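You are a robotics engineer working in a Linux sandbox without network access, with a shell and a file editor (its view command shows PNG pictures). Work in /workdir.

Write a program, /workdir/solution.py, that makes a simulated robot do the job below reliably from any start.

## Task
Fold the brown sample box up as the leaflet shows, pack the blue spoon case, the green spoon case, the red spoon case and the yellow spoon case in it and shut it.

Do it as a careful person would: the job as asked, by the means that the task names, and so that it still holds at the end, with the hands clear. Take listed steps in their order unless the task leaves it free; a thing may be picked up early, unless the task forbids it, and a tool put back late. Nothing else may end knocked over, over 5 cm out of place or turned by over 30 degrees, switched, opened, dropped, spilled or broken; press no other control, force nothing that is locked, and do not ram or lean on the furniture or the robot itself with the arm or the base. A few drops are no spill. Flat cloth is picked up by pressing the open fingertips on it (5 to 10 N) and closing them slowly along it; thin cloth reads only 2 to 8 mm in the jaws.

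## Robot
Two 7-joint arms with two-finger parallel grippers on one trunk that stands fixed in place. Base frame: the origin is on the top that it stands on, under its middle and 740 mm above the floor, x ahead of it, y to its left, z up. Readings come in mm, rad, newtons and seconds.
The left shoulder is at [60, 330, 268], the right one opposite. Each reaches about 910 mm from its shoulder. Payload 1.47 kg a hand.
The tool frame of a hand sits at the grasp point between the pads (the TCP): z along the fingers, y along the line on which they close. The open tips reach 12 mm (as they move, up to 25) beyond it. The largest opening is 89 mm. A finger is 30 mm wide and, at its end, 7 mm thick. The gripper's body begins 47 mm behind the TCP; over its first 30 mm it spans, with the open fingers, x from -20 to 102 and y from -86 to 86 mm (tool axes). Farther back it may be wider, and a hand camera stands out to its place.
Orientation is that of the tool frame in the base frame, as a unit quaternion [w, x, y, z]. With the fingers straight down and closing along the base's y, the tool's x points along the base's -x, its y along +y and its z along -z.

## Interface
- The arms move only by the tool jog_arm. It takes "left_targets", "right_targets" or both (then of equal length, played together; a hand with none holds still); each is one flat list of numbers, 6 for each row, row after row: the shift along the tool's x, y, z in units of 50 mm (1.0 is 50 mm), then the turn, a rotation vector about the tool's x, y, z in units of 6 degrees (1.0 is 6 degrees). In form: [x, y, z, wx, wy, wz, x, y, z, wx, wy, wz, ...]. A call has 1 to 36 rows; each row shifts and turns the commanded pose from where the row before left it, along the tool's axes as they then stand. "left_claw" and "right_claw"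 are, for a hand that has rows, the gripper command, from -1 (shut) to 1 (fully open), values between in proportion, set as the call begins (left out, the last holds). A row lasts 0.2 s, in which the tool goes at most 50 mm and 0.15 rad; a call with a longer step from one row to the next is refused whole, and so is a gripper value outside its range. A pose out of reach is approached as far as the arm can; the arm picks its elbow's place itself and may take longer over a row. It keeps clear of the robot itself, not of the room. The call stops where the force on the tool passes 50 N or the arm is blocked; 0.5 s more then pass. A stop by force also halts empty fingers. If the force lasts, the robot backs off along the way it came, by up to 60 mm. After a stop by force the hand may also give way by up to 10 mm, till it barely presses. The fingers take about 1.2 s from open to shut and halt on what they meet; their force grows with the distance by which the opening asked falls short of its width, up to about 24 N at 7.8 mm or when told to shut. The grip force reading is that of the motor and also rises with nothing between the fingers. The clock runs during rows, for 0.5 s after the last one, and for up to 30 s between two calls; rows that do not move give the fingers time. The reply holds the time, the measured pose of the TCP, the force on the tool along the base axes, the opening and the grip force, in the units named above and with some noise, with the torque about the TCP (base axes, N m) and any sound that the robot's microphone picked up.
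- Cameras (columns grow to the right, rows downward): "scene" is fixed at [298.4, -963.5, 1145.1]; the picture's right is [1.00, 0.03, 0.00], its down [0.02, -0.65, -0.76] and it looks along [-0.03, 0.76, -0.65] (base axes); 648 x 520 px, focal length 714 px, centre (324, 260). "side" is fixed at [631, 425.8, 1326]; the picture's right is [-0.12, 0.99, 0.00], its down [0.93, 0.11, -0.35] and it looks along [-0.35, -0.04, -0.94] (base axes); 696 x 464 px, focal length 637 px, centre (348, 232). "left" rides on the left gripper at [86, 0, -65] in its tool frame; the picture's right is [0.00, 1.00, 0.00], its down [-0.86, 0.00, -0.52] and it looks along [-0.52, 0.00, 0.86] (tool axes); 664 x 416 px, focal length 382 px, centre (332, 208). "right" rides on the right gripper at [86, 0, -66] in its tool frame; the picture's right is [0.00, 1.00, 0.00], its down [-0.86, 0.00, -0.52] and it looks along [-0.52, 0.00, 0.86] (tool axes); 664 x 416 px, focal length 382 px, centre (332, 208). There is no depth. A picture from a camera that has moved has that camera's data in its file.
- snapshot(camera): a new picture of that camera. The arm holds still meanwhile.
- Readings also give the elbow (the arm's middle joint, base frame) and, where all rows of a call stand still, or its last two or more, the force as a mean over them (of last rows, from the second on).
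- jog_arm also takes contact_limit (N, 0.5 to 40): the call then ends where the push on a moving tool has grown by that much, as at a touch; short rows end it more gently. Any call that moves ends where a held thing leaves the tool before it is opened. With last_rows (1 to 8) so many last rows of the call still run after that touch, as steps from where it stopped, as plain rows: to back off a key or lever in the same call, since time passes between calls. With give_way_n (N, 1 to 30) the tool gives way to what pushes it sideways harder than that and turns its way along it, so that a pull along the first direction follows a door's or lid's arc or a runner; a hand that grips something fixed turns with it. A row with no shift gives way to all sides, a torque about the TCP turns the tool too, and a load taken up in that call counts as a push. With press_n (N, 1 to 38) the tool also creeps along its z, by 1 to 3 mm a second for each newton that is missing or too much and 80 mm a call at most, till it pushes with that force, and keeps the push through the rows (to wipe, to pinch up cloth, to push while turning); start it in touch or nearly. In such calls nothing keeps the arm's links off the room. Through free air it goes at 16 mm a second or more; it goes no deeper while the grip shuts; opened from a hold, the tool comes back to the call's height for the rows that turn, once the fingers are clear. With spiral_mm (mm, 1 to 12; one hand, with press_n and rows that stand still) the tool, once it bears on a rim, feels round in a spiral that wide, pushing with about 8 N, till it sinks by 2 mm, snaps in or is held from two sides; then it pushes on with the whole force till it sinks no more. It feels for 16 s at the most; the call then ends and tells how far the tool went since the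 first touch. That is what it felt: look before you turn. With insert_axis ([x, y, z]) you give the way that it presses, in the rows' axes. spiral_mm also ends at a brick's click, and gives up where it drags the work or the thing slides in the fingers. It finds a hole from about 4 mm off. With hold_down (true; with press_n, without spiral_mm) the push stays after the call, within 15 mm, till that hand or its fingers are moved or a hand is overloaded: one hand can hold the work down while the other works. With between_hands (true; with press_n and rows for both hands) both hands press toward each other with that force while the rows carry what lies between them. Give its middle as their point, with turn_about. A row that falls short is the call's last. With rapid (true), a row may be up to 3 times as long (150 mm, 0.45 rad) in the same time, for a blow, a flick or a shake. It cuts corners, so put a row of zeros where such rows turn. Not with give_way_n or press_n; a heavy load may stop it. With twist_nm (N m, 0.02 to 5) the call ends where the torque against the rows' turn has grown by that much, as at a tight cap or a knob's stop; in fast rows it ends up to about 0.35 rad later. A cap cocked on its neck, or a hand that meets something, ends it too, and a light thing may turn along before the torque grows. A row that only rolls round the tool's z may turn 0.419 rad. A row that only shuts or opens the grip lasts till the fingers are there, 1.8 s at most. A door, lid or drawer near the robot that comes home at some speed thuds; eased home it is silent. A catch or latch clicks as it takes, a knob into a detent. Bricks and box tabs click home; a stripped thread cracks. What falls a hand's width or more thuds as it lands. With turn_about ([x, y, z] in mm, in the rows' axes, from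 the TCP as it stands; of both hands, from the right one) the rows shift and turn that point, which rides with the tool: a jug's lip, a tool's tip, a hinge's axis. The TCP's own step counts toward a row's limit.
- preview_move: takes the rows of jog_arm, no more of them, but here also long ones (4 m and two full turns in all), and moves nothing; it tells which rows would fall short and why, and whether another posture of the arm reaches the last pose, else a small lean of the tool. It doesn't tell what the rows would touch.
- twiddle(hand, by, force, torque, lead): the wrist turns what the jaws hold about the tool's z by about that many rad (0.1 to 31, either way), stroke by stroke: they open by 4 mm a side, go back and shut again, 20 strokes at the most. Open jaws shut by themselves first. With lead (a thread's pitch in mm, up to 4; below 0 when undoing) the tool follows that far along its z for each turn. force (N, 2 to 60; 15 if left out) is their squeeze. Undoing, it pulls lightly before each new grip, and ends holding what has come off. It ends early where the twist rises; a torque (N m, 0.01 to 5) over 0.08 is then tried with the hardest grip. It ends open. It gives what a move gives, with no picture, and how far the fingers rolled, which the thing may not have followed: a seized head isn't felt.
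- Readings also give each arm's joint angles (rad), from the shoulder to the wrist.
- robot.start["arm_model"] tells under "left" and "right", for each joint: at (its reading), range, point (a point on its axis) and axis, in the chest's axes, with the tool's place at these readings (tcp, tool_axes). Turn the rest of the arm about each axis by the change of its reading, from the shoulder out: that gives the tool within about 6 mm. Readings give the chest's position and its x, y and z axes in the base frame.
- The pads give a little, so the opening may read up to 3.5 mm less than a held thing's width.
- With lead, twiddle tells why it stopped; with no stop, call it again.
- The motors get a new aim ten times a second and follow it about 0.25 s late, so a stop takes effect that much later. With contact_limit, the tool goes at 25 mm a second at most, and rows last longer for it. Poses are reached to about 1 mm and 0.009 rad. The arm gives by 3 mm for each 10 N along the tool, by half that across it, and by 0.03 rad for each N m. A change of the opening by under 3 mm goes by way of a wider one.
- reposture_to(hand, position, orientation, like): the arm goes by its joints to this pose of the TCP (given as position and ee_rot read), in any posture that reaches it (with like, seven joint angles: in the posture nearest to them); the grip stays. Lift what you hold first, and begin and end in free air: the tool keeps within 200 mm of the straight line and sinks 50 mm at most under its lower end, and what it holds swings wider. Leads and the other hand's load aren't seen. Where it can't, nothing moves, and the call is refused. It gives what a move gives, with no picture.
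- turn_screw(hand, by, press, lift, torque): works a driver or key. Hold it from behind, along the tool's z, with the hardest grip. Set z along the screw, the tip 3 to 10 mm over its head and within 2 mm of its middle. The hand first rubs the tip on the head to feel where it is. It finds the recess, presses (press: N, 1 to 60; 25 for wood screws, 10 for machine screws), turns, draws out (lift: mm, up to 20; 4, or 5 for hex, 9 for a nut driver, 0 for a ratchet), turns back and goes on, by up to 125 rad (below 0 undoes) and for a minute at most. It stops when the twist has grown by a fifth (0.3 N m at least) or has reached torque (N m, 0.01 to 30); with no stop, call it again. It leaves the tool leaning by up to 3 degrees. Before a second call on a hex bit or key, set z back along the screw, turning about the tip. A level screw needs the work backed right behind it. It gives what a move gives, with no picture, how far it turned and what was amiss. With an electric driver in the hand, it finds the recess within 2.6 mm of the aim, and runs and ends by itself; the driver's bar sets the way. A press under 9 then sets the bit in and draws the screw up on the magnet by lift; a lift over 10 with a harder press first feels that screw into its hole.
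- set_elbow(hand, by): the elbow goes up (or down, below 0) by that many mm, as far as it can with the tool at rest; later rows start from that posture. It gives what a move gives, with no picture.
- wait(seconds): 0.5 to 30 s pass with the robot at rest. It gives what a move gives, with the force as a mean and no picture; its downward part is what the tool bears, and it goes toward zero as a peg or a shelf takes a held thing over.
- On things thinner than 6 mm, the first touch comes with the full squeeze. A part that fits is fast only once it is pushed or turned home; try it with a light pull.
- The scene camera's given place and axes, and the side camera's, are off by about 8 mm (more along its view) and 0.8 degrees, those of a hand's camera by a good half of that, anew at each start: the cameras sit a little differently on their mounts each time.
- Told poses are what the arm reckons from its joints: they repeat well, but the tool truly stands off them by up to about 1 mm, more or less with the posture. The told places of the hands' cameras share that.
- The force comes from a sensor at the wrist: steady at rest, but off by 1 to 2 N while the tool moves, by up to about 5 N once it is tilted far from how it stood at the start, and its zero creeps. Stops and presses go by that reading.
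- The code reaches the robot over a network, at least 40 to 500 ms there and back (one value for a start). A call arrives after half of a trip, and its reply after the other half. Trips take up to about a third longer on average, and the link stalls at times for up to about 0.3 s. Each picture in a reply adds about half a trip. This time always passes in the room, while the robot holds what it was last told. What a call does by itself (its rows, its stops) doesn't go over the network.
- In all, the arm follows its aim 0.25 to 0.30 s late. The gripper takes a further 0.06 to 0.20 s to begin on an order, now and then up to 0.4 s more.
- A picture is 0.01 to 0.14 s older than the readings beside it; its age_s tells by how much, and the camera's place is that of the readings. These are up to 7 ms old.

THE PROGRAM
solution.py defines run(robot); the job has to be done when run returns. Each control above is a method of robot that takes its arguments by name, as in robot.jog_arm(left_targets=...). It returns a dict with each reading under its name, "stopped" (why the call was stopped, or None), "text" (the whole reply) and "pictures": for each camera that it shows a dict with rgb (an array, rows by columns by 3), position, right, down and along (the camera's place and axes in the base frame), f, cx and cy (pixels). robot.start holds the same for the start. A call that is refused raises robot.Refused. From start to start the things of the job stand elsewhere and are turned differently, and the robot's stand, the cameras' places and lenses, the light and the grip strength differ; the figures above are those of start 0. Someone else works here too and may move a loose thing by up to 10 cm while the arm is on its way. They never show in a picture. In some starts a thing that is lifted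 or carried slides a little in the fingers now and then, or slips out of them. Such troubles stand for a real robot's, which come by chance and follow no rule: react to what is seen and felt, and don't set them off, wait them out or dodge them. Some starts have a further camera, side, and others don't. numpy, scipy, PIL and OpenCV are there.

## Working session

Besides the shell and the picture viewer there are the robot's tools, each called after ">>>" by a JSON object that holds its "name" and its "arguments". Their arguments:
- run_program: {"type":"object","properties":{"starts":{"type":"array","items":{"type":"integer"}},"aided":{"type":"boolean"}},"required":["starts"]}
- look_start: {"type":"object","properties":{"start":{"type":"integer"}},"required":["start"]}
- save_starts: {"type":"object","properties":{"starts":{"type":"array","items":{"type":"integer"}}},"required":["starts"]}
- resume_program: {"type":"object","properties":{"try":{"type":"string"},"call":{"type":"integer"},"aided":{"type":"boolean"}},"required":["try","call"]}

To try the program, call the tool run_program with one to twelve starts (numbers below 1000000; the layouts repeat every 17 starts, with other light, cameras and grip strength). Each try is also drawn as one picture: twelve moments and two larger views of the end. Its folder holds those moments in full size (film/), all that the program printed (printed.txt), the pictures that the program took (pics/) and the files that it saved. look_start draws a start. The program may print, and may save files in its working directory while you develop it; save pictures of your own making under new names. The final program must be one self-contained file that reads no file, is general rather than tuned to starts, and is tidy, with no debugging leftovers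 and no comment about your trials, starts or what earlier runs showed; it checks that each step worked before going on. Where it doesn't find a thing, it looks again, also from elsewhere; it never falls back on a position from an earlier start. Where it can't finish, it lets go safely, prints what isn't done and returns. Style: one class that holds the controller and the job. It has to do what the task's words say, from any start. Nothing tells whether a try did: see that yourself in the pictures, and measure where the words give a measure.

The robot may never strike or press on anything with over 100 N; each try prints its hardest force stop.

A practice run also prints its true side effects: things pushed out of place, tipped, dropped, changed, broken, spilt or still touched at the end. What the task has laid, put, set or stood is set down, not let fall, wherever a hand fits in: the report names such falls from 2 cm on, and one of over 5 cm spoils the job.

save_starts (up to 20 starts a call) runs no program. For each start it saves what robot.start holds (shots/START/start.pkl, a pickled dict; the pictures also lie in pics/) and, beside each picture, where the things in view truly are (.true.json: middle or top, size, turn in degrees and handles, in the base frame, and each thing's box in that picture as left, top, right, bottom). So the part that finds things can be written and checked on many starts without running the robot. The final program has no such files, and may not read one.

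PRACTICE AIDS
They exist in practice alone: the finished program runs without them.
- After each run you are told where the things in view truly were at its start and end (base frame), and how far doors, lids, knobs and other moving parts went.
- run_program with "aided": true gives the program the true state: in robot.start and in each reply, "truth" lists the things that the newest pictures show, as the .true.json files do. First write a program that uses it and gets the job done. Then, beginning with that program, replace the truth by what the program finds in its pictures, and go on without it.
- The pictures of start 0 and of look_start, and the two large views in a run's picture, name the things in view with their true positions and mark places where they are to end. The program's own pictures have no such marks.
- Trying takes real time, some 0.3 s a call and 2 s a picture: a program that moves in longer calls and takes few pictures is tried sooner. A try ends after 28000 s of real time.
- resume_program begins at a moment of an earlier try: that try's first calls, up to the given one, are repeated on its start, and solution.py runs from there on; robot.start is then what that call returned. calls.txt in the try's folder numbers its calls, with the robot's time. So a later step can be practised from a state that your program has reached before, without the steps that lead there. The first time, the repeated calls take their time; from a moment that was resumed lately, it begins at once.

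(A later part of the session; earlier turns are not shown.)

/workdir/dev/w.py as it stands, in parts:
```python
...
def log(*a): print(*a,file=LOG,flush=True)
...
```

```bash
cd /workdir; cat src/e_plan.py src/g_job.py; cat lw.sh lg.sh; cat dev/w.py
```

```text
    # ------------------------------------------------------------------ the ways to do each step

    def steps(self):
        """What is still to do, in its order: a name, a function for its stances and one that does it.

        A step that keeps failing waits till the end of its stage.
        """
        stages = [(['left side', 'right side'], self.crease_stances, self.crease),
                  ([name for name in PANELS if 'ear' in name], self.ear_stances, self.tuck_ear),
                  (['front wall'], self.front_stances, self.roll_front),
                  (['left wing', 'right wing', 'flap'], self.crease_stances, self.crease),
                  (HUES, self.case_stances, self.pack),
                  (['back wall'], self.back_stances, self.raise_back),
                  (['lid'], self.lid_stances, self.shut_lid)]
        return [(name, stances, act) for names, stances, act in stages
                for name in sorted(names, key=lambda name: self.tries[name] // 3) if name not in self.done]

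    def crease_stances(self, name):
        _, crease, out, corners = PANELS[name]
        along, length = np.cross(UP, out), ((corners - np.array(crease)) @ out[:2]).max()
        ways = []
        for shift in (0,) if 'wing' in name else (0, -32, 32):
            origin = np.r_[crease, 0] + along * shift
            for camera, other in itertools.product((along, -along), repeat=2):
                at = upright(origin, out, camera)
                hold = holding(origin - out * (114 if name == 'flap' else 140), -out, other)
                ways.append(stance([at(length + 14, 0), at(-28, 8)], [hold], at=at, out=out, length=length))
        return ways

    def ear_stances(self, name):
        _, crease, out, _ = PANELS[name]
        side = V * np.sign(crease[1])
        sweep = []
        for angle in np.linspace(-50, 165, 18):
            face = out * sin(angle) + side * cos(angle)
            sweep.append(out * 63.5 + side * 91.5 + UP * 16 + 36 * (out * cos(angle) - side * sin(angle))
                         + face * (1.5 + 15 * abs(face[0]) + 12 * abs(face[1])))
        ways, back = [], unit(-out - side)
        for camera in (out, -out):
            path = [tip_pose(point, -UP, camera) for point in sweep]
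            holds = [holding(U * shift - side * 50, -side, other) for shift in (0, -25, 25) for other in (U, -U)]
            holds += [holding(-35 * out - 45 * side, away, other * np.cross(UP, away))
                      for away in (back, -out)[:1 + (camera is out)] for other in (1, -1)]
            ways += [stance(path[::5] + path[-1:], [hold], path=path) for hold in holds]
        return ways

    def front_stances(self, name):
        ways = []
        for side in (V, -V):
            edge, at = upright(113.5 * U + 15 * side, U, side), upright(30 * side, U, side)
            ways.append(stance([edge(66, 0), at(167, 110), at(56, 8)], [holding(-25 * U - 48 * side, -U, -side)],
                               gaps=(40, 0), edge=edge, at=at))
        return ways

    def grasps(self, colour, width=CASE_WIDTH):
        """For each hand, the most upright ways to take a case across: the poses in which it is taken and set down."""
        found, least = [], {}
        for lean, tilt, turn, hand in itertools.product((0, 15, -15, 28, -28, 40, -40), (0, 8, -8), (0, 180), HANDS):
            frame = self.cases[colour] + UP * (turn + 90 * (width == CASE_LENGTH))
            tips = (-8 * sin(lean), 0, GRASP_HEIGHT + 15 * abs(sin(lean)))
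            held, taken = (tip_pose(tips, leaning(U, lean) + V * sin(a), U, width) for a in (0, tilt))
            pose, slant = placed(frame, taken), abs(lean) + abs(tilt)
            if self.can_grasp(hand, pose, width) and slant <= least.setdefault(hand, slant):
                found.append(SimpleNamespace(hand=hand, width=width, case=self.cases[colour], pose=pose, held=held))
        return found

    def can_grasp(self, hand, pose, width):
        poses = stack([pose, self.approach(pose), above(pose, HOVER)])
        return self.room(hand, *poses, width + GRASP_PLAY, LINK_BALLS).min() > 0

    @staticmethod
    def approach(grasp):
        return above(moved(grasp, -90 * grasp[1][:, 2]), HOVER)

    def case_stances(self, name):
        ways = []
        space = norm((SLOTS[:, None] - np.reshape(self.packed, (-1, 3))) * (1, .7, 0)).min(1, initial=48)
        for grasp in self.grasps(name):
            for slot, turn in itertools.product(SLOTS[space == space.max()], (90, -90)):
                pose = placed(slot + UP * turn, moved(grasp.held, -UP))
                if pose[1][1, 2] * slot[1] > -5:
                    ways.append(stance([pose], gaps=(44, 0), hands=[grasp.hand], grasp=grasp, slot=slot))
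        return ways

    def back_stances(self, name):
        ways, flap = [], np.clip(self.folds.get('flap', 70), 60, 80)
        for camera, other in itertools.product((V, -V), repeat=2):
            pinch = [tip_pose(LID_PIVOT + 169.5 * rising(angle) + 14 * rising(flap + .9 * angle),
                              leaning(U, flap + .9 * angle - 90), camera) for angle in range(0, 46, 5)]
            push = [pushing(LID_PIVOT + (169 - angle / 12) * rising(angle), 30 - max(0, angle - 50) / 2, camera, 25)
                    for angle in [12, *range(20, 96, 5)]]
            ways.append(stance([pinch[0], pinch[-1], moved(push[0], -32 * U), push[8], push[-1]],
                               [tip_pose(PINCH, -UP, other)], gaps=(24, 24), pinch=pinch, push=push))
        return ways

    def lid_stances(self, name):
        def stop(u, z):
            pose = tip_pose((u, 0, z), leaning(U, 22), U, 80)
            return moved(pose, 15 * pose[1][:, 0])

        ways = []
        for camera in (V, -V):
            def press(lid, u=3.5, camera=camera):
                pose = tip_pose((u, 0, 48.5 + ((u + 66.5) * cos(lid) + 1.5) / sin(lid)), leaning(-U, 30), camera, 84)
                return moved(pose, -42 * rising(150))

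            push = []
            for angle in np.linspace(16, 68, 14):
                share = np.clip((2 * angle - 60) / 50, 0, 1)
                low = pushing(lid_end(angle, angle), 30, camera, 27, 84)
                high = pushing(lid_end(angle, angle) - 36.5 * rising(2 * angle) + 1.5 * rising(2 * angle - 90), 30, camera, 0, 84)
                push.append(moved(low, share * (high[0] - low[0])))
            ways.append(stance([moved(push[0], -20 * U), push[7], press(90)], [stop(81, 33.5), stop(92, 98), stop(53, 68)],
                               gaps=(84, 80), push=push, press=press, stop=stop))
        return ways

    # ------------------------------------------------------------------ where a step can be done

    def arm_at(self, hand, poses, gap, places):
        """For each place of the box: the least margin of an arm that comes down and passes these poses, and its balls."""
        poses = [above(poses[0], HOVER), *poses]
        points, turns = stack(poses)
        points = spread(places, points)
        turns = (yaw(places[:, 2])[:, None] @ turns).reshape(-1, 3, 3)
        links, joints, margin = self.posture(hand, points.reshape(-1, 3), turns, np.tile(np.arange(len(poses)) > 1, len(places)))
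        balls = self.balls(hand, links, gap)
        margin = np.minimum(margin, self.clearance(hand, balls)).reshape(points.shape[:2])
        margin = np.where(points[..., 2] < 32, np.minimum(margin, self.support(points) - 10), margin).min(1)
        joints = joints.reshape(*points.shape[:2], 7)
        margin[np.any((abs(joints - joints[:, :1])[..., 6] > 3) & (joints[..., 5] > .3), axis=1)] = -99
        return margin + self.daring, balls.reshape(*points.shape[:2], *balls.shape[1:])

    def leeway(self, name, ways, places, enough=25):
        """The margin of each way and hand for a step at each place of the box, till one has enough; and those options."""
        options = [(way, hand) for way in ways for hand in way.hands]
        margins = np.full((len(options) + 1, len(places)), -99.0)
        limit = np.minimum(self.support(places) - 60, 40)
        if family(name):
            points = spread(places, edges(self.folds, family(name)))
            limit = np.min([limit, self.off_robot(points).min(1), self.off_things(points).min(1) - 2 + self.daring], axis=0)
        for row, (way, hand) in zip(margins, options):
            left = np.flatnonzero((limit > 0) & (margins.max(0) < enough))
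            if len(left):
                margin, mine = self.arm_at(hand, way.work, way.gaps[0], places[left])
                keep = margin > 0
                left, margin, mine = left[keep], np.minimum(margin, limit[left])[keep], mine[keep]
            if len(left) and way.hold:
                held, theirs = self.arm_at(OTHER[hand], way.hold, way.gaps[1], places[left])
                margin = np.minimum(margin, held)
                for k in np.flatnonzero(margin > 0):
                    apart = self.apart(mine[k], theirs[k], hands=False)
                    margin[k] = min(margin[k], apart[:2, 0].min(), apart[:, 1:].min())
            if len(left):
                row[left] = margin
        return margins, options

    def is_barred(self, places):
        """Which places are near one where the step in hand has failed."""
        offs = places[:, None] - np.reshape(self.barred, (-1, 3))
        return np.any(np.hypot(norm(offs[..., :2]), 2 * wrap(offs[..., 2])) < 55, axis=1)

    def off_robot(self, points):
        """How far points, and what lies under them, stay from the arms' feet and from the pole."""
        pole = norm(points[..., :2] - np.clip(points[..., :1], -25, 35) * (points[..., 2:] > 52) * (1, 0)) - 50
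        return np.minimum(self.off_feet(points * (1, 1, 0)), pole)

    def off_things(self, points):
        cells = np.moveaxis((points - MAP_CORNER)[..., :2] / CELL, -1, 0)
        return ndimage.map_coordinates(self.ground, cells, order=1, mode='nearest')

    # ------------------------------------------------------------------ moving the box

    def handles(self):
        """Poses in which a hand can move the box: a pinch of a standing wall or, while there is none, a press."""
        if 'front wall' in self.done:
            return [tip_pose(PINCH + V * shift, -UP, camera) for camera in (V, -V) for shift in (-32, 32)]
        poses = []
        for name in [name for name in CREASED if name in self.done][:2]:
            _, crease, out, _ = PANELS[name]
            point, along = np.r_[crease, 18] + 24 * cos(self.folds[name]) * out, np.cross(UP, out)
            poses += [tip_pose(point + along * shift, -UP, camera) for camera in (along, -along)
                      for shift in ((0,) if 'wing' in name else (-32, 32))]
        return poses or [tip_pose((u, v, CARD), -UP, camera, DRAG_GAP) for camera in (U, -U, V, -V)
                         for u, v in ((0, 0), (-165, 0), (25, 55), (25, -55))]

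    def way_out(self, places, shape, failed):
        """The costs and the predecessors of ways from the box's place; layer 0 is for a box that is let go."""
        here = np.argmin(norm(places - self.place))
        outline = np.r_[edges(self.folds, spacing=30), [0 * U, -175 * U]]
        points = spread(places, outline)
        gaps = np.array([self.off_things(points).min(1) - 12 + self.daring, self.support(points).min(1) / 2 + 50,
                         self.off_robot(points[:, outline[:, 2] > 15]).min(1, initial=99) - 8])
        allowed = np.all(gaps > np.minimum(gaps[:, [here]] - 3, 0), axis=0)
        toll = 1 + np.maximum(20 - gaps, 0).sum(0) / 6 + np.maximum(-self.off_robot(points).min(1), 0) / 25
        grips = list(itertools.product(HANDS, self.handles()))
        margins = np.full((len(grips) + 1, len(places)), -99.0)
        for row, (hand, pose) in zip(margins[1:], grips):
            row[allowed] = self.arm_at(hand, [pose], 24 if self.done else DRAG_GAP, places[allowed])[0]
        margins[:, here] += 6  # the box is here already, so no error of getting here has to be allowed for
        margins[failed, here] = -99
        layers, nodes = margins > 2, np.arange(margins.size).reshape(margins.shape)
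        links = [(*pair, 200 + 30 * np.maximum(10 - margin[layer], 0)) for layer, margin, own in zip(layers, margins, nodes)
                 for pair in itertools.permutations((nodes[0][layer], own[layer]))]
        cells = np.arange(len(places)).reshape(shape)
        for step in set(itertools.product((-1, 0, 1), repeat=3)) - {(0, 0, 0)}:
            onward = np.roll(cells, step, (0, 1, 2)).ravel()
            length = norm((places[onward] - places)[:, :2])
            layer, start = np.nonzero(layers[1:] & layers[1:, onward] & (length < 50) & (shape[2] > abs(step[2])))
            cost = np.hypot(length[start], 30 * step[2]) * np.maximum(toll[start], toll[onward[start]])
            links.append((nodes[layer + 1, start], nodes[layer + 1, onward[start]], cost))
        first, second, cost = map(np.concatenate, zip(*links))
        graph = sparse.csr_matrix((cost, (first, second)), (layers.size, layers.size))
        costs, before = dijkstra(graph, indices=here, return_predecessors=True)
        return costs[:len(places)] + 60 * toll, before, grips

    def opening(self, steps):
        """The steps with that crease in front to which the flat blank is brought most easily, a side if it can be."""
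        def cost(step):
            name, stances, _ = step
            extra = 300 * ('side' not in name) + 500 * (self.tries[name] // 3)
            with suppress(Trouble):
                near = self.leeway(name, stances(name), self.place[None])[0].max() > 0
                return extra + (0 if near else self.plan_move([step]).cost)
            return 1e6 + extra

        first = min((step for step in steps if step[0] in CREASED), key=cost)
        return sorted(steps, key=lambda step: step is not first)

    def plan_move(self, steps, failed=()):
        """A way to where most of the next steps can be done: its cost, and its first grip and leg."""
        x, y, angle = self.place
        turns = np.arange(0, 360 if self.done else 1, 10)  # a press cannot turn the flat blank
        places = grid(np.arange(x % 25 - 50, 600, 25), np.arange(y % 25 - 675, 675, 25), angle + turns)
        shape, places = places.shape[:3], places.reshape(-1, 3)
        costs, before, grips = self.way_out(places, shape, list(failed))
        goals = np.flatnonzero(np.isfinite(costs) & (before[:len(places)] >= 0) & ~self.is_barred(places))
        least = np.full(len(places), 25.0)
        for number, (name, stances, _) in enumerate(steps if self.done else steps[:1]):
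            margin = self.leeway(name, stances(name), places[goals])[0].max(0)
            needed = 8 if number or not (margin > 1).any() else min(8, margin.max() - 1)
            if not (margin > needed).any():
                if not number:
                    raise NoPlace('there is no place for the box where the %s can be reached' % name)
                break
            least[goals] = np.minimum(least[goals], margin)
            goals = goals[margin > needed]
        way = [goals[np.argmin(costs[goals] - (40 if self.done else 10) * least[goals])]]
        while before[way[0]] >= 0:
            way.insert(0, before[way[0]])
        layer = way[1] // len(places)
        leg = places[[node % len(places) for node in itertools.takewhile(lambda n: n // len(places) == layer, way[1:])]]
        leg[:, 2] = np.unwrap(leg[:, 2], period=360)
        leg[1:-1] = (leg[:-2] + 2 * leg[1:-1] + leg[2:]) / 4
        hand, pose = grips[layer - 1]
        return SimpleNamespace(cost=costs[way[-1]], layer=layer, hand=hand, pose=pose, leg=leg)

    # ------------------------------------------------------------------ the job

    def survey(self):
        """Look round the table, find the box and the cases, and map what else stands there."""
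        self.grip(dict.fromkeys(HANDS, 0))
        triples = []
        for hand, gain in self.views(AREA):
            triples.append(self.stereo(hand))
            if gain < .05 or len(triples) > 7:
                break
        shots = [triple[0] for triple in triples]
        self.balance(shots)
        if self.search(shots) < .4:
            self.find_box()
        self.fit(shots, reaches=(24, 12, 6))
        self.spot_cases(shots, HUES)
        self.map_room(triples)
        self.map_room(triples + self.calibrate(shots))
        self.find_cases(set(HUES) - set(self.spot_cases(shots, HUES)))

    def calibrate(self, shots=()):
        """Find how each hand's camera sits from pictures of the box from several sides; gives those pictures."""
        outline = spread(self.place, edges(self.folds)) * (1, 1, 0)
        triples = [self.stereo(hand) for hand in HANDS
                   for _, gain in itertools.islice(self.views(outline, [hand], again=.5), 2) if gain > .25]
        own = [triple[0] for triple in triples]
        share = self.fit([*shots, *own], list(self.folds), (12, 12, 6, 4), calibrate=True)
        self.calibrated = len(own) == 4 and share > .6
        return triples

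    def loose(self):
        """The creases whose angles the box's silhouette tells."""
        held = ROLLED if self.folds.get('inner wall', 0) > 80 else ()
        return [name for name, angle in self.folds.items() if name not in held and not ('ear' in name and angle > 70)]

    def lid_height(self):
        return lid_end(self.folds.get('back wall', 0), self.folds.get('lid', 0))[2]

    def look(self, hands, states=({},), strides=(), **options):
        """Fit the box to new pictures, in the best of some states of its creases; raises if it is not seen there."""
        shots, known = [self.snap(hand) for hand in hands], (self.place, self.folds)
        self.scan(shots, states, strides)
        if self.fit(shots, self.loose(), **options) < (.55 if strides else .45):
            self.place, self.folds = known
            raise Trouble('the box is not where it was')

    def confirm(self, hands, slack=10.0):
        """Make sure that the box has stayed in its place, as far as these hands' cameras show it."""
        place = self.place
        if self.lid_height() > 60:
            self.overlook(hands)
        self.look(hands, doubt=1.0, slack=slack, reaches=(12, 6, 4) if slack > 5 else (6, 4))
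        if norm((self.place - place) * (1, 1, 2)) > 15:
            raise Trouble('the box has moved')

    def locate(self, hands=HANDS, states=()):
        """Find the box again after it may have moved."""
        states = [{}, *states, *outcomes('back wall') * bool(self.lid_height() > 60)]
        try:
            self.overlook(hands)
            self.look(hands, states, STRIDES, reaches=(24, 12, 6, 4))
        except Trouble:
            self.find_box(states)

    def find_box(self, states=({},)):
        """Look for the box from where the hands are, then from elsewhere."""
        place, folds, shots = self.place, self.folds, []
        near = [self.discs(spread(place, edges(folds, spacing=80)) * (1, 1, 0), 60)] if self.calibrated else []
        for hand, _ in itertools.chain([(hand, 0) for hand in HANDS],
                                       *(itertools.islice(self.views(area), 5) for area in [*near, AREA])):
            shots = shots[-3:] + [self.snap(hand)]
            if len(shots) > 1 and self.search(shots) > .3:
                found = []
                for self.place in [place] * len(near) + [self.place + UP * turn for turn in (0, 90, 180, 270)]:
                    self.folds = folds
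                    found.append((self.scan(shots, states, STRIDES) * (1 if found else 1.03), self.place, self.folds))
                _, self.place, self.folds = max(found, key=lambda option: option[0])
                if self.fit(shots, self.loose(), (24, 12, 6, 4)) > .6:
                    return
            self.place, self.folds = place, folds
        raise Trouble('the box is nowhere to be seen')

    def find_cases(self, colours):
        """Look for cases, first round the others and then all over the table."""
        near = [self.discs(np.array(list(self.cases.values())) * (1, 1, 0), 80)] if self.cases else []
        views = itertools.chain(*(itertools.islice(self.views(area), count) for area, count in zip([*near, AREA], (4, 9))))
        while colours:
            hand, _ = next(views, (None, 0))
            if not hand:
                break
            colours = colours - set(self.spot_cases([self.snap(hand)], colours))
        if colours - set(self.cases):
            raise Trouble('a case is nowhere to be seen: ' + ', '.join(colours))

    def attempt(self, steps):
        """Do the next step in the way that has most room, or move the box where there is none."""
        name, stances, act = steps[0]
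        self.find_cases(set(HUES) - set(self.cases) - self.done)
        if name in HUES and self.note_packed(name):
            return
        if name in HUES and not self.grasps(name):
            self.draw_out(name)
        for _ in range(10):
            margins, options = self.leeway(name, stances(name), self.place[None], enough=99)
            ranked = sorted((self.effort(*option) - 4 * min(margin, 20), number)
                            for number, (margin, option) in enumerate(zip(margins[:, 0], options)) if margin > 0)
            if ranked and not self.is_barred(self.place[None])[0]:
                for _, number in np.roll(ranked[:4], -(self.tries[name] // 2), axis=0):
                    with suppress(NoWay):
                        return act(name, *options[int(number)])
                self.barred.append(self.place)
            self.move_box(steps)
            if not self.calibrated:
                self.calibrate()
        raise Trouble('the box does not come to a place where the %s can be reached' % name)

    def effort(self, way, hand):
        """How far the arms have to turn to take up a stance."""
        return sum(5 * abs(self.posture(name, *stack([placed(self.place, poses[0])]))[1][0] - self.joints(name)).sum()
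                   for name, poses in ((hand, way.work), (OTHER[hand], way.hold)) if poses)

    def withdraw(self):
        """Let go and rise, whatever the hands were doing; a hand that holds the box down goes last."""
        for hand in sorted(HANDS, key=lambda hand: -self.gap(hand)):
            with suppress(Trouble):
                if 1 < self.gap(hand) < 45 and self.aim[hand][0][2] < HOVER - 1:
                    self.grip({hand: self.gap(hand) + 16})
                self.let_go([hand])

    def recover(self, name, trouble):
        """Get ready for another try at a step: where there was no place for it, with less room kept round the arms."""
        self.tries[name] += 1
        if self.tries[name] > 8:
            raise trouble
        print('Trying the %s again: %s.' % (name, trouble))
        if isinstance(trouble, NoPlace):
            self.daring = min(self.daring + 5, 10)
        self.withdraw()
        self.locate(HANDS, outcomes(name) + outcomes(self.steps()[0][0]) * (name == 'back wall'))
        self.barred = [self.place] if self.tries[name] == 4 else []

    def run(self):
        try:
            self.survey()
            while steps := self.steps():
                steps = steps if self.done else self.opening(steps)
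                name = steps[0][0]
                try:
                    self.attempt(steps)
                    self.barred, self.daring = [], 0
                except Trouble as trouble:
                    self.recover(name, trouble)
            print('The box is folded, packed and shut.')
        except Trouble as trouble:
            print('Not done: %s (%s).' % (', '.join(step[0] for step in self.steps()), trouble))
            self.withdraw()
            with suppress(Trouble):
                self.overlook()
#!/bin/bash
# lw.sh RUN from to [regex]: calls with the holding hand's force left out
./lg.sh $1 $2 $3 1 | grep -E "${4:-.}" | sed -E 's/ [lr] F\[[^]]*\]//g; s/ [0-9]+s (jog|rep|wai) / /; s/[a-z_]+\/([a-z_]+) /\1 /; s/[a-z_]+\/([a-z_]+) /\1 /' | cut -c1-${W:-120}
#!/bin/bash
# lg.sh RUN [from-call] [to-call] : brief log;  with a 4th argument all calls
awk -v a=${2:-0} -v b=${3:-99999} -v all=$4 '{ if ($1 ~ /^[0-9]+$/) n=$1; if (n>=a && n<=b) { if (all=="") { if ($1 !~ /^[0-9]+$/ || /stopped|REFUSED|click|thud/) print n": "$0 } else if ($0 !~ / snap |\/bear|survey/) print } }' runs/$1/log.txt | sed 's/  */ /g; s/\[ /[/g; s/ \]/]/g; s/; the commanded pose is now the measured one//' | cut -c1-175


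import base64, pickle, sys, time, zlib, traceback
np.set_printoptions(precision=1, suppress=True, linewidth=250)
SH={'left front ear':'LFE','right front ear':'RFE','left back ear':'LBE','right back ear':'RBE','left side':'LS','right side':'RS','front wall':'FW','wall top':'WT','inner wall':'IW','back wall':'BW','lid':'LID','lid flap':'FL','left lid wing':'LW','right lid wing':'RW','flap':'FL','left wing':'LW','right wing':'RW'}
LOG=open('log.txt','w')
def log(*a): print(*a,file=LOG,flush=True)
class Spy:
    def __init__(s,r): s.r=r; s.start=r.start; s.Refused=r.Refused; s.n=0; s.job=None; s.T={}; s.t=0
    def __getattr__(s,name):
        f=getattr(s.r,name)
        def call(**k):
            fr=sys._getframe(1); st=[]
            while fr and fr.f_code.co_name!='run':
                if fr.f_code.co_name not in('jog','go','nudge','<listcomp>','<genexpr>','attempt','follow','views'): st.append(fr.f_code.co_name)
                fr=fr.f_back
            s.n+=1
            try: o=f(**k)
            except s.Refused as e: log(s.n,'REFUSED',e); s.n-=1; raise
            j=s.job; w='/'.join(list(dict.fromkeys(st[::-1]))[-3:])
            if name=='preview_move': log(s.n,'PREVIEW',o['text']); return o
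            if name=='snapshot':
                for t in o.get('truth',[]): s.T[t['name']]=t
                s.seen={t['name'] for t in o.get('truth',[])}
                log(s.n,'snap',k['camera'],w)
            else:
                s.t=o['time_s']; pl=j.place if j.place is not None and 'survey' not in st else np.zeros(3); out=[]
                for h in HANDS:
                    mv=k.get('hand')==h or any(k.get(h+'_targets',[])) or h+'_claw' in k; F=(np.array(o[h+'_ft_force'])-j.zero[h])@yaw(pl[2])
                    if mv: out.append('%s %s F%s g%.1f'%(h[0].upper(),(np.array(o[h+'_position'])-pl*(1,1,0))@yaw(pl[2]),F,o[h+'_finger_gap']))
                    elif norm(F)>4: out.append('%s F%s'%(h[0],F))
                snd=[l for l in o['text'].splitlines() if 'sound' in l.lower() or 'heard' in l.lower() or 'micro' in l.lower()]
                log(s.n,'%.0fs'%s.t,name[:3],w,*out,o['stopped'] or '',*snd)
            return o
        return call
class Dev(Job):
    def truth(s):
        T=s.robot.T; b=T.get('brown sample box')
        if not b: return ''
        tp=np.array([*b['centre'][:2],b['yaw']-90]); e=s.place-tp; e[2]=wrap(e[2],180); e=np.r_[(e*(1,1,0))@yaw(s.place[2])[:,:2],e[2]]
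        return 'ERR %s tilt %s '%(e,b['tilt'])+' '.join(f"{SH[n[17:]]}={t['now']:.0f}" for n,t in T.items() if 'now' in t and n[17:] in SH and abs(t['now'])>.5)
    def fit(s,*a,**k):
        r=Job.fit(s,*a,**k); log('  FIT %.2f'%r,s.place,' '.join('%s=%.0f'%(SH.get(n,n),v) for n,v in s.folds.items() if abs(v)>.5 and n in SH)); t=s.truth()
        if t: log('  TRU',t)
        return r
    def sight_case(s,shot,c,*a):
        r=Job.sight_case(s,shot,c,*a); s.sc[c]=max(s.sc.get(c,0),r[0]); return r
    def spot_cases(s,shots,colours,*a,**k):
        s.sc={}
        r=Job.spot_cases(s,shots,colours,*a,**k)
        for c in colours:
            t=s.robot.T.get(c+' spoon case'); si=[]
            log('  CASE',c,s.cases.get(c) if c in r else None,'%.2f'%s.sc.get(c,0),'true',t and (t['centre'],t['yaw'],t['tilt']))
        return r
    def plan_move(s,steps,*a):
        t=time.time(); o=Job.plan_move(s,steps,*a); log('  MOVE',steps[0][0],o.hand,o.pose[0],o.pose[1][:,0],o.leg[0],'->',o.leg[-1],len(o.leg),'cost %.0f'%o.cost,'%.0fs'%(time.time()-t)); return o
    def travel(s,*a,**k):
        try: return Job.travel(s,*a,**k)
        except NoWay as e: log('  NOWAY',e); raise
    def attempt(s,steps):
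        d={k:v for k,v in s.__dict__.items() if k not in('robot','field','ground','last','survey','go')}
        pickle.dump(d,open('state%d.pkl'%s.robot.n,'wb')); log('== STEP',steps[0][0],'call',s.robot.n,'try',s.tries[steps[0][0]],'t %.0f'%s.robot.t,'real %.0f'%(time.time()-T0))
        if steps[0][0]==STOP: raise KeyboardInterrupt
        try: return Job.attempt(s,steps)
        except Trouble as e:
            log('!! TROUBLE',steps[0][0],e)
            if 'short' in str(e) or 'stopped' in str(e):
                log('   TEXT',' | '.join(l for l in s.last['text'].split('\n') if not l.startswith(('left_','right_','chest','time'))))
                for h in HANDS: log('   ARM',h,s.pose(h)[0],'x',s.pose(h)[1][:,0],'q',(s.joints(h)*10).round()/10,'el',np.array(s.last[h+'_elbow']),'model el',s.posture(h,*stack([s.pose(h)]))[0][3][0])
            if ONCE: exec(ONCE,{**globals(),'j':s,'r':s.robot}); raise KeyboardInterrupt
            raise
T0=time.time()
def run(robot):
    r=Spy(robot)
    if RESUME:
        j=Dev.__new__(Dev); j.__dict__.update(pickle.loads(zlib.decompress(base64.b64decode(RESUME)))); j.robot=r; j.__dict__.setdefault('barred',[]); j.__dict__.setdefault('clicks',0); j.__dict__.setdefault('daring',0); j.__dict__.setdefault('vacant',[]); j.last=robot.start; r.n=CALL
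        if 'left_position' not in j.last or True: r.job=j; j.last=r.wait(seconds=.5)
        j.chart(j.things,np.zeros((0,3))); j.survey=lambda:None
        for h in HANDS:
            if norm(j.aim[h][0]-j.pose(h)[0])>15: j.aim[h]=j.pose(h); log('AIM RESET',h)
    else: j=Dev(r)
    r.job=j
    try: exec(PATCH,{**globals(),'j':j,'r':r}); j.run()
    except KeyboardInterrupt: print('stopped')
    except Exception: print(traceback.format_exc()[-1500:]); log(traceback.format_exc())
    log('END t %.0f'%r.t,'real %.0f'%(time.time()-T0))
```

```bash
cd /workdir; for s in 20 21 23 26 29 30 31 32; do echo "== $s"; grep -n "STEP front wall" runs/070_start$s/log.txt | head -1; done; n=$(grep "STEP front wall" runs/070_start20/log.txt | head -1 | awk '{print $6}'); W=130 ./lw.sh 070_start20 $n $((n+75))
```

```text
== 20
342:== STEP front wall call 265 try 0 t 464 real 778
== 21
311:== STEP front wall call 244 try 0 t 458 real 750
== 23
318:== STEP front wall call 249 try 0 t 392 real 671
== 26
419:== STEP front wall call 328 try 0 t 526 real 895
== 29
638:== STEP front wall call 486 try 0 t 864 real 1397
== 30
303:== STEP front wall call 237 try 0 t 366 real 616
== 31
344:== STEP front wall call 272 try 0 t 451 real 737
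== 32
407:== STEP front wall call 320 try 0 t 584 real 962
 FIT 0.88 [243.4 -62.4 68.1] RS=74 RFE=80 RBE=90 LS=73 LFE=80 LBE=90
 TRU ERR [0.7 -0.2 0.1] tilt 0 RFE=82 RS=74 LFE=84 LS=72 RBE=92 LBE=92
== STEP front wall call 265 try 0 t 464 real 778
 MOVE front wall right [-32. 98. 42.3] [1. 0. 0.] [243.4 -62.4 68.1] -> [293.4 -187.4 -91.9] 17 cost 1182 3s
266 travel L [135.3 63.4 125.] F[-0.2 0.1 0.1] g0.0 
267 travel L [240. -79.7 250.7] F[-0.4 0.6 0.1] g0.0 
268 travel R [-31.7 98.2 124.6] F[0.1 -0.1 0.1] g0.0 
 FIT 0.97 [243.5 -63.9 67.9] RS=74 RFE=80 RBE=90 LS=73 LFE=80 LBE=90
 TRU ERR [-0.7 -0.9 -0.1] tilt 0 RFE=82 RS=74 LFE=84 LS=72 RBE=92 LBE=92
270 grip R [-30.5 98.8 124.5] F[-0. -0.2 0.3] g24.0 
271 descend R [-31.7 97.8 124.6] F[-0.1 -0.2 0.] g24.0 
272 descend R [-31.8 97.9 42.4] F[0.3 0.2 0.2] g24.0 
273 grip R [-31.8 97.8 42.8] F[0.5 -0.1 0.7] g2.7 
274 slide R [31.2 78.5 42.7] F[0.1 0. 0.3] g2.7 
275 slide R [-10. 61.5 42.6] F[0.1 -0.1 0.2] g2.7 
276 slide R [11.5 32.7 42.6] F[0.2 0.6 0.8] g2.7 
277 slide R [23.6 95.2 42.5] F[-0.3 -0.1 0.8] g2.7 
278 slide R [25.1 105.3 42.7] F[-0.4 0.4 -0.1] g2.7 
279 slide R [-11.9 120.3 42.4] F[-0.5 0.2 0.] g2.7 
280 grip R [-31.8 97.5 42.4] F[-0.2 0.1 0.1] g24.0 
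281 let_go R [-32. 97.7 52.7] F[-0.1 0.3 -0.2] g24.0 
282 rise R [-31.6 96.9 124.3] F[-0.3 0.4 -0.1] g24.0 
283 overlook R [-31.6 97.3 269.5] F[-0.2 -0. 0.1] g24.0 
 FIT 0.86 [300.9 -186.7 -91.7] RS=81 RFE=80 RBE=90 LS=72 LFE=80 LBE=90
 TRU ERR [-1.3 0.8 0.3] tilt 0 RFE=82 RS=80 LFE=84 LS=72 RBE=92 LBE=91
285 grip L [-320.2 96.7 249.9] F[0.2 -0.6 0.] g0.0 R [-30.4 90.1 269.4] F[-0.3 0.1 0.2] g0.0 
286 travel R [92.5 57.4 124.3] F[-0.4 -0. -0.2] g0.0 
287 travel R [179.5 14.7 125.2] F[-0.4 0.5 -0.1] g0.0 
288 travel L [-31.8 -47.8 124.6] F[-0.3 -0. -0.5] g0.0 
 FIT 0.95 [299.4 -186.5 -91.5] RS=85 RFE=80 RBE=90 LS=73 LFE=80 LBE=90
 TRU ERR [-1.5 -0.7 0.5] tilt 0 RFE=82 RS=80 LFE=84 LS=72 RBE=92 LBE=91
291 descend L [-31.6 -48.5 125.] F[0.1 -0.2 0.] g0.0 
292 descend L [-30.4 -48.3 33.] F[-0.3 -0.4 0.3] g0.0 
293 press L [-30. -47.5 27.3] F[-0.2 0.9 2.4] g0.0 
 FIT 0.98 [299.2 -187.9 -91.8] RS=85 RFE=80 RBE=90 LS=78 LFE=80 LBE=90
 TRU ERR [-0.1 0.2 0.2] tilt 0 RFE=82 RS=80 LFE=84 LS=77 RBE=92 LBE=84
299 descend R [177.3 15.6 125.1] F[0.2 0.2 -0.1] g0.0 
300 descend R [178.2 14.7 29.] F[-0.5 -0. 0.1] g0.0 
301 catch_edge R [178.3 15.4 24.2] F[-0.5 -0.3 1.5] g0.0 
302 catch_edge R [172.2 15.3 24.5] F[2.5 0.5 -0.2] g0.0 
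303 catch_edge R [170.9 15.9 24.2] F[9.3 1.3 0.4] g0.0 
304 catch_edge R [170.4 16.4 24.6] F[10.4 1.3 0.] g0.0 
305 catch_edge R [169.8 17. 24.7] F[12.3 2.4 0.] g0.0 
306 prise R [169.3 17. 32.7] F[10.3 2.2 0.6] g0.0 
307 prise R [166.5 17.1 43.] F[11.5 2.3 2.1] g0.0 
308 prise R [160.5 16.9 55.2] F[12.2 1.3 4.1] g0.0 
309 prise R [149.3 16.8 65.4] F[6.7 1.4 3.8] g0.0 
310 lift_front R [133.2 18. 67.6] F[10.4 -8.2 28.5] g0.0 
311 leave_edge R [141.1 16.4 68.5] F[1.6 1. 2.5] g0.0 
312 leave_edge R [180.1 14.8 69.6] F[-0.5 -0.1 0.1] g0.0 
313 lift_front R [148.9 30.1 64.9] F[-0.3 -0.2 0.2] g59.7 
314 descend 
315 descend R [148.8 30.2 26.1] F[-0.1 -0.1 1.5] g59.7 
316 lift_front R [116.3 29.9 32.4] F[1.9 -0.2 1.4] g59.9 
317 lift_front R [117.5 29.6 38.8] F[6.9 0. 1.7] g3.2 
318 lift_front R [68.7 28.3 86.1] F[4.3 -2.9 3.3] g3.2 
319 lift_front R [71.2 29. 94.] F[0.9 0. 0.] g40.0 
320 lift_front R [84.6 29.1 134.4] F[0.2 0. 0.] g40.0 
321 roll_front R [166.9 30.2 83.2] F[0.1 0. 0.3] g40.0 
322 roll_front R [58.2 29.9 86.2] F[0.3 -2. 5.8] g40.5 
325 steer R [55.2 29.9 77.2] F[-0.6 -1.1 6.2] g40.8 
326 steer R [51.6 30. 64.4] F[-0.8 -1.4 5.5] g41.3 
327 steer R [50.6 30.2 55.7] F[-3.9 -3.3 7.4] g42.1 
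328 steer R [51.9 30.5 50.4] F[-2.2 -4.8 16.1] g38.3 
329 steer R [54.2 30.6 44.9] F[-1.4 -3. 15.8] g32.4 
330 steer R [55.4 29.7 39.5] F[-0.5 -1.7 3.5] g40.5 stopped in row 2 (right hand): the held thing left the tool
331 steer L [-28.4 -45.1 26.2] F[-4.8 -0.7 22.5] g0.0 R [55.9 29.1 30.2] F[-2.1 0.7 1.6] g30.0 
332 roll_front R [64.3 28.8 28.1] F[9.7 0.9 0.2] g9.7 
333 grip R [64. 29. 28.4] F[-1.6 0.4 0.9] g24.0 
334 let_go R [61.1 26.9 35.1] F[1.6 -1.3 -4.1] g24.3 
335 rise R [60.5 29.9 124.3] F[0.5 0.4 0.2] g23.5 
336 grip R [60.6 30.2 124.4] F[0.4 0.1 0.2] g0.0 
 FIT 0.69 [306.1 -188.2 -92.1] RS=90 RFE=90 RBE=90 LS=90 LFE=90 LBE=90 FW=90 WT=90 IW=90
 TRU ERR [-4. 5. -0.1] tilt 0 WT=27 FW=52 IW=69 RFE=82 RS=80 LFE=84 LS=82 RBE=91 LBE=84
338 descend R [63.8 30.1 124.5] F[0.4 -0.1 0.3] g0.0 
339 descend R [63.4 30. 83.8] F[-0.6 1.4 2.5] g0.0 
340 press R [62.8 29.8 79.5] F[-0.6 -1.2 5.9] g0.0 
```

```bash
cd /workdir; diff <(sed -n '/def lift_front/,/def pack/p' src_066/f_ops.py) <(sed -n '/def lift_front/,/def pack/p' src/f_ops.py); W=130 ./lw.sh 066_start8 328 385
```

```text
3,5c3,7
<         at = way.at
<         self.prise(hand, way.edge, U, 52, 0)
<         self.leave_edge(hand, way.edge, U, 52)
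---
>         at, raised = way.at, sum(self.folds.get(name, 0) for name in ('front wall', 'wall top', 'inner wall'))
>         if raised < 30:
>             self.prise(hand, way.edge, U, 52, max(0, raised))
>             self.go(hand, [way.edge(52 * cos(a) + 8, 32) for a in (60, 70, 80)], step=6)
>             self.leave_edge(hand, way.edge, U, 52)
10,11c12,13
<         if self.gap(hand) < 1.5:
<             raise Trouble('the inner wall did not lift')
---
>         if not 1.5 < self.gap(hand) < 9:
>             raise Trouble('the inner wall did not stand up between the fingers')
 FIT 0.86 [334. 233. 103.9] FL=65 LS=74 LFE=80 LBE=90 RS=74 RFE=80 RBE=90
 TRU ERR [-1. 0.3 -0.1] tilt 0 FL=72 LBE=91 RBE=92 LS=73 RS=72 RFE=82 LFE=81
== STEP front wall call 328 try 0 t 563 real 987
329 travel L [180.2 -15.1 125.] F[-0. -0.1 0.] g0.0 
330 travel R [-31.1 47.7 125.1] F[0.1 0.1 -0.2] g0.0 
 FIT 0.97 [334.5 235. 103.7] FL=65 LS=76 LFE=80 LBE=90 RS=74 RFE=80 RBE=90
 TRU ERR [0.9 -0.8 -0.3] tilt 0 FL=72 LBE=91 RBE=92 LS=73 RS=72 RFE=82 LFE=81
333 descend R [-31.5 48.4 124.9] F[0.1 -0. -0.1] g0.0 
334 descend R [-30.5 48. 32.9] F[0. 0.2 0.2] g0.0 
335 press R [-30. 47.5 27.9] F[-0.2 -0.3 2.5] g0.0 
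 FIT 0.92 [332.7 235.4 103.6] FL=65 LS=76 LFE=80 LBE=90 RS=79 RFE=80 RBE=90
 TRU ERR [1.7 0.9 -0.4] tilt 0 FL=72 LBE=91 RBE=87 LS=73 RS=76 RFE=82 LFE=81
342 descend L [177.4 -14.9 125.2] F[-0.1 0. 0.] g0.0 
343 descend L [177.1 -15.3 29.2] F[0.5 0.1 0.1] g0.0 
344 catch_edge L [176.9 -15.5 24.4] F[0.4 -0.2 0.7] g0.0 
345 catch_edge L [176.9 -15.5 24.4] F[0.2 0.5 3.2] g0.0 
346 catch_edge L [170.9 -15.6 24.3] F[2.2 -0.4 2.5] g0.0 
347 catch_edge L [169.7 -15.9 24.3] F[8.8 -1.2 2.3] g0.0 
348 catch_edge L [169.2 -16.5 24.5] F[11.6 -1.3 2.1] g0.0 
349 prise L [168.3 -16.7 32.4] F[11.6 -3.1 0.5] g0.0 
350 prise L [166.1 -16.9 42.1] F[11.6 -2.3 1.5] g0.0 
351 prise L [160.5 -16.7 53.9] F[13.3 -2.1 4.] g0.0 
352 prise L [149.7 -16.7 64.7] F[7.7 -2.6 3.9] g0.0 
353 leave_edge L [157.8 -15.1 73.8] F[0.2 -0. 0.2] g0.0 
354 leave_edge L [178.4 -15.4 69.5] F[0.3 0.1 0.1] g0.0 
355 lift_front L [148.1 -29.8 64.5] F[0.3 -0.1 0.] g59.6 
356 descend 
357 descend L [148.7 -29.9 26.4] F[0. 0.1 -0.1] g59.6 
358 lift_front L [117. -31.7 34.4] F[7. -1.1 2.8] g61.2 
359 lift_front L [113.8 -29.6 39.2] F[-2.9 1.8 2.7] g3.2 
360 lift_front L [68.5 -29.1 84.8] F[4. 3.3 -3.1] g3.2 
361 lift_front L [70.6 -30.3 95.7] F[0.7 -0.7 0.1] g40.0 
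362 lift_front L [84.3 -29.5 135.1] F[-0.2 0.3 0.] g40.0 
363 roll_front L [166.4 -29.6 83.6] F[0.2 -0.4 0.3] g40.0 
364 roll_front L [57.8 -30.3 86.9] F[0.3 0.1 4.6] g40.0 
367 steer L [53.6 -30.5 78.4] F[-1. 1.2 6.4] g40.5 
368 steer L [52.9 -30.5 66.1] F[-0.3 -0.9 4.7] g40.0 
369 steer L [49.4 -30.8 58.] F[-3.9 3.2 10.3] g41.6 
370 steer L [52.6 -30.5 49.] F[-1.9 -1.7 6.6] g35.6 
371 steer L [54.7 -28.9 41.1] F[-1.9 -1. 3.8] g29.3 
372 steer L [54.7 -29.2 32.9] F[-1.8 0.1 3.7] g29.3 
373 roll_front L [59.9 -29.9 32.2] F[4.3 3.3 7.6] g16.8 
374 roll_front L [62.6 -30. 32.3] F[1.1 -1. -3.6] g9.7 
375 grip L [62.8 -30.1 33.3] F[0.1 -0.2 0.] g24.4 
376 let_go L [62.9 -29.8 43.7] F[0.1 -0.2 -0.1] g24.4 
377 rise L [63.5 -29.9 126.3] F[0.2 -0.1 0.] g24.4 
378 grip L [63.6 -30. 126.2] F[0.1 -0. -0.1] g0.0 
 FIT 1.00 [336.4 237.3 102.5] FL=65 LS=90 LFE=90 LBE=90 RS=90 RFE=90 RBE=90 FW=90 WT=90 IW=90
 TRU ERR [1.6 1.3 0.5] tilt 0 FL=72 LBE=91 RBE=87 LS=89 RS=89 RFE=90 FW=90 LFE=90 WT=78 IW=102
380 descend L [62.7 -29.6 126.4] F[0. 0. -0.1] g0.0 
381 descend L [62.6 -30.2 84.3] F[-0.1 -0.2 0.2] g0.0 
382 press L [62.9 -30.1 79.] F[-0. -0.1 0.] g0.0 
```

```bash
cd /workdir; ls runs | tail -30 | tr '\n' ' '; grep -H "TROUBLE front" runs/066*/log.txt | head; for r in runs/066_start*; do echo $r; grep -E "lift_front|/prise" $r/log.txt | head -16 | sed -E 's/  */ /g; s/ [lr] F\[[^]]*\]//g' | grep -A2 -B0 "g59\|g60\|g61" | cut -c1-130 | head -4; done
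```

```text
059_start2 059_start8 060_start13 061_start13 062_start13 063_start13 064_start0 064_start1 064_start12 064_start13 064_start2 064_start8 065_start13 066_start0 066_start12 066_start13 066_start2 066_start4 066_start8 067_start4 068_start1 069_start1 070_start20 070_start21 070_start23 070_start26 070_start29 070_start30 070_start31 070_start32 runs/066_start0/log.txt:!! TROUBLE front wall the front wall is 5 mm thick
runs/066_start0/log.txt:!! TROUBLE front wall the edge slips off the fingers
runs/066_start0/log.txt:!! TROUBLE front wall the edge slips off the fingers
runs/066_start0/log.txt:!! TROUBLE front wall the edge slips off the fingers
runs/066_start0/log.txt:!! TROUBLE front wall the edge slips off the fingers
runs/066_start0
runs/066_start12
runs/066_start13
runs/066_start2
runs/066_start4
runs/066_start8
```

```bash
cd /workdir; for r in 066_start0 066_start12 066_start13 066_start2 066_start4 064_start0 064_start1 064_start2 064_start8 064_start13; do echo "== $r"; ./lg.sh $r 0 9999 1 | grep -E "lift_front (L|R)|front wall.*(thick|lift)" | sed -E 's/ [lr] F\[[^]]*\]//g; s/ [0-9]+s (jog|rep|wai) / /; s/[a-z_]+\///g' | head -4 | tail -3 | cut -c1-110; done; grep -E "STEP front|TROUBLE front" runs/066_start0/log.txt
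```

```text
== 066_start0
255 lift_front L [123.1 34.6 30.3] F[13.8 4.3 2.5] g63.4 
256 lift_front L [124.2 34.2 38.5] F[19.5 6.1 11.6] g20.8 
257 lift_front L [70.8 28.2 85.1] F[7.3 -6.1 1.3] g7.6 
== 066_start12
== 066_start13
== 066_start2
== 066_start4
379 lift_front L [124.7 36.5 30.3] F[18.1 6.4 5.] g63.2 
380 lift_front L [113.1 28. 41.8] F[-1.6 -1.8 4.1] g4.5 
381 lift_front L [67.7 26.6 90.8] F[5.7 -8.1 7.5] g4.0 
== 064_start0
== 064_start1
== 064_start2
== 064_start8
== 064_start13
618 lift_front L [123.7 30.6 39.3] F[10.4 0.9 3.8] g62.4 
619 lift_front L [113.1 28.7 40.2] F[-6.1 -0.5 5.7] g3.1 
620 lift_front L [70.8 28.6 87.6] F[4.2 -2. -0.1] g3.1 
== STEP front wall call 228 try 0 t 361 real 668
!! TROUBLE front wall the front wall is 5 mm thick
== STEP front wall call 280 try 1 t 450 real 832
!! TROUBLE front wall the edge slips off the fingers
== STEP front wall call 347 try 2 t 549 real 1028
!! TROUBLE front wall the edge slips off the fingers
== STEP front wall call 410 try 3 t 642 real 1216
!! TROUBLE front wall the edge slips off the fingers
== STEP front wall call 472 try 4 t 734 real 1390
!! TROUBLE front wall the edge slips off the fingers
== STEP front wall call 559 try 5 t 870 real 1624
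```

```bash
cd /workdir; grep -E "STEP (back|yellow)|TROUBLE" runs/070_start30/log.txt | head -8; n=$(grep "STEP back wall" runs/070_start30/log.txt | head -1 | awk '{print $6}'); m=$(grep "STEP back wall" runs/070_start30/log.txt | sed -n 2p | awk '{print $6}'); W=150 ./lw.sh 070_start30 $((n-1)) $m | tail -52
```

```text
!! TROUBLE left side there is no place for the box where the left side can be reached
== STEP yellow call 497 try 0 t 827 real 1357
== STEP back wall call 512 try 0 t 853 real 1396
!! TROUBLE back wall the back wall stands at only 3 degrees
== STEP back wall call 547 try 1 t 916 real 1525
!! TROUBLE back wall the back wall stands at only 4 degrees
== STEP back wall call 578 try 2 t 963 real 1604
!! TROUBLE back wall the back wall stands at only 2 degrees
511 rise L [-29.2 41.9 125.1] F[-0.4 0.6 -0.2] g44.2 
 CASE yellow [222.6 88.6 3.] 0.43 true ([222.0, 87.0, 13.0], 180.0, 0)
== STEP back wall call 512 try 0 t 853 real 1396
513 grip L [-29.2 41.9 124.7] F[-0.1 0.4 -0.5] g0.0 R [-227.9 -31. 126.] F[-0.3 -0.2 -0.2] g0.0 
514 travel R [-247.3 -0.3 125.5] F[0.6 -0.9 0.3] g0.0 
515 travel L [63.8 -0.2 124.5] F[-0.2 0.3 -0.5] g0.0 
 FIT 0.98 [263.7 115.9 89.6] RS=90 RFE=90 RBE=90 LS=90 LFE=90 LBE=90 FW=90 WT=90 IW=90 LW=93 RW=88 FL=72
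 TRU ERR [0.9 0.3 0.6] tilt 0 LFE=90 LS=89 IW=94 WT=85 FW=89 LBE=77 LW=92 RFE=90 RS=89 RBE=82 RW=89 FL=74
518 grip L [63.7 -0.4 124.7] F[0.2 0.7 -0.5] g24.0 
519 descend L [63.7 -0.4 124.7] F[-0. 0.7 -0.3] g24.0 
520 descend L [64. 0.1 50.4] F[-0.3 -0.3 0.1] g24.0 
521 grip L [64. 0.2 50.3] F[-0.2 0.1 0.6] g9.6 
 FIT 0.99 [264.3 115.5 89.6] RS=90 RFE=90 RBE=90 LS=90 LFE=90 LBE=90 FW=90 WT=90 IW=90 LW=93 RW=89 FL=74
 TRU ERR [-0.5 0.7 -0.4] tilt 0 LFE=90 LS=89 IW=96 WT=85 FW=90 LBE=77 LW=92 RFE=90 RS=89 RBE=82 RW=89 FL=74
523 grip R [-246.5 1. 125.3] F[0.5 -0.9 0.1] g24.0 
524 descend R [-258.1 0.2 125.] F[0.1 -0.8 0.1] g24.0 
525 descend R [-248.6 0.5 37.2] F[-0.1 -0. 0.2] g24.0 
526 grip R [-248.2 0.6 37.5] F[1.5 -0.3 0.3] g2.9 
527 raise_back R [-226.2 0.3 97.7] F[1.2 0.3 -0.9] g2.9 
528 grip R [-227. -0.3 97.5] F[-0.5 0.5 -0.3] g30.1 
529 raise_back R [-226.3 0.3 153.5] F[-0.2 0.8 0.1] g30.1 
530 raise_back R [-273.7 0.2 134.2] F[0.5 -0.4 0.3] g0.0 
531 descend R [-273.9 0.6 124.9] F[0.4 -0.5 0.6] g0.0 
532 descend R [-273.8 0.9 29.3] F[0.2 0.3 -0.4] g0.0 
533 raise_back R [-72.8 0.6 159.7] F[-1.5 0.7 0.1] g0.0 
534 raise_back R [-66.2 1.1 160.1] F[-1. 1.1 0.1] g0.0 
535 raise_back R [-208.3 1. 100.9] F[-1.1 0.3 0.8] g0.0 
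536 raise_back R [-248.4 0.6 100.7] F[0.1 0.1 -1.] g0.0 
537 grip L [64.5 0.3 50.5] F[-0.1 -0.2 -0.5] g23.7 
538 let_go L [64.7 1. 60.] F[-0.2 -0.4 -0.5] g23.7 R [-253.9 0.1 109.4] F[-0.1 0.1 -0.6] g0.0 
539 rise L [64.3 1.5 125.2] F[-0.4 -0.1 -0.2] g23.7 R [-253.7 0.5 124.3] F[-0.2 0.3 -0.4] g0.0 
540 overlook L [64.3 1.1 270.2] F[-0.3 -0.3 -0.5] g23.7 
541 overlook R [-253.5 0.7 172.9] F[0.1 0. -0.7] g0.0 
 FIT 0.93 [264.7 116.8 89.8] RS=90 RFE=90 RBE=90 LS=90 LFE=90 LBE=90 FW=90 WT=90 IW=90 LW=93 RW=91 FL=73 BW=3 LID=29
 TRU ERR [0.8 0.3 -0.2] tilt 0 LFE=90 LS=89 IW=95 WT=84 FW=89 LBE=78 LW=92 RFE=90 RS=89 BW=2 RBE=82 RW=89 LID=30 FL=74
!! TROUBLE back wall the back wall stands at only 3 degrees
544 overlook 
545 overlook 
 FIT 0.93 [264.7 116.7 89.8] RS=90 RFE=90 RBE=90 LS=90 LFE=90 LBE=90 FW=90 WT=90 IW=90 LW=93 RW=91 FL=72 BW=3 LID=29
 TRU ERR [0.7 0.3 -0.2] tilt 0 LFE=90 LS=89 IW=95 WT=84 FW=89 LBE=78 LW=92 RFE=90 RS=89 BW=2 RBE=82 RW=89 LID=30 FL=74
== STEP back wall call 547 try 1 t 916 real 1525
```

```bash
cd /workdir; cat > dev/ears.py <<'E'
import re,sys,glob
for f in sys.argv[1:]:
    step=None; last=None; out=[]
    for l in open(f'runs/{f}/log.txt'):
        if l.startswith('== STEP'): step=l[8:l.index(' call')]
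        if l.startswith('  TRU'):
            d=dict(re.findall(r'([A-Z]+)=(-?\d+)',l)); v=(d.get('LBE'),d.get('RBE'))+((d.get('BW'),d.get('LID')) if step=='back wall' else ())
            if v!=last and v[0] and v[1] and int(v[0])>40 and int(v[1])>40 and (last is None or len(v)!=len(last) or max(abs(int(a or 0)-int(b or 0)) for a,b in zip(v,last))>1): out.append(f"{step}:{'/'.join(str(x) for x in v)}"); last=v
    print(f,' | '.join(out[:14]))
E
python dev/ears.py 070_start30 066_start0 066_start2 066_start8 066_start4 064_start2 064_start8 059_start2 059_start8 070_start20 070_start21 070_start23 070_start26 070_start31 070_start32; grep -l "raise_back" runs/*/log.txt | tr '\n' ' '
```

```text
070_start30 right back ear:77/92 | front wall:77/82 | back wall:77/82/None/None | back wall:78/82/2/30 | back wall:78/82/2/34 | back wall:78/82/2/30 | back wall:78/82/2/34
066_start0 right back ear:90/92 | front wall:84/92 | front wall:82/91 | green:82/86 | back wall:82/86/None/None | back wall:90/90/38/1 | lid:90/90
066_start2 right back ear:90/90 | front wall:90/85 | front wall:90/83 | green:85/83 | back wall:85/83/None/None | lid:85/83 | lid:89/89
066_start8 right back ear:91/92 | front wall:91/87 | green:91/85 | yellow:86/85 | back wall:86/85/None/None | lid:86/85 | lid:90/85 | lid:89/89
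066_start4 right back ear:91/92 | front wall:84/91 | green:82/91
064_start2 right back ear:90/89 | front wall:90/85 | front wall:90/83 | green:85/83 | back wall:85/82/None/None
064_start8 
059_start2 
059_start8 
070_start20 right back ear:92/92 | front wall:84/92 | front wall:82/91 | front wall:80/91 | front wall:80/89 | front wall:80/87 | front wall:80/85 | front wall:80/83
070_start21 right back ear:79/92
070_start23 right back ear:90/91 | front wall:84/90
070_start26 right back ear:91/91 | front wall:91/84 | front wall:90/82
070_start31 right back ear:92/90 | front wall:92/85 | front wall:87/85 | front wall:84/85 | front wall:82/85
070_start32 right back ear:91/92 | front wall:91/86 | front wall:90/83 | front wall:87/83 | front wall:84/83 | front wall:82/83
runs/055_start0/log.txt runs/059_start0/log.txt runs/064_start0/log.txt runs/064_start1/log.txt runs/064_start2/log.txt runs/066_start0/log.txt runs/066_start13/log.txt runs/066_start2/log.txt runs/066_start8/log.txt runs/070_start30/log.txt 
```

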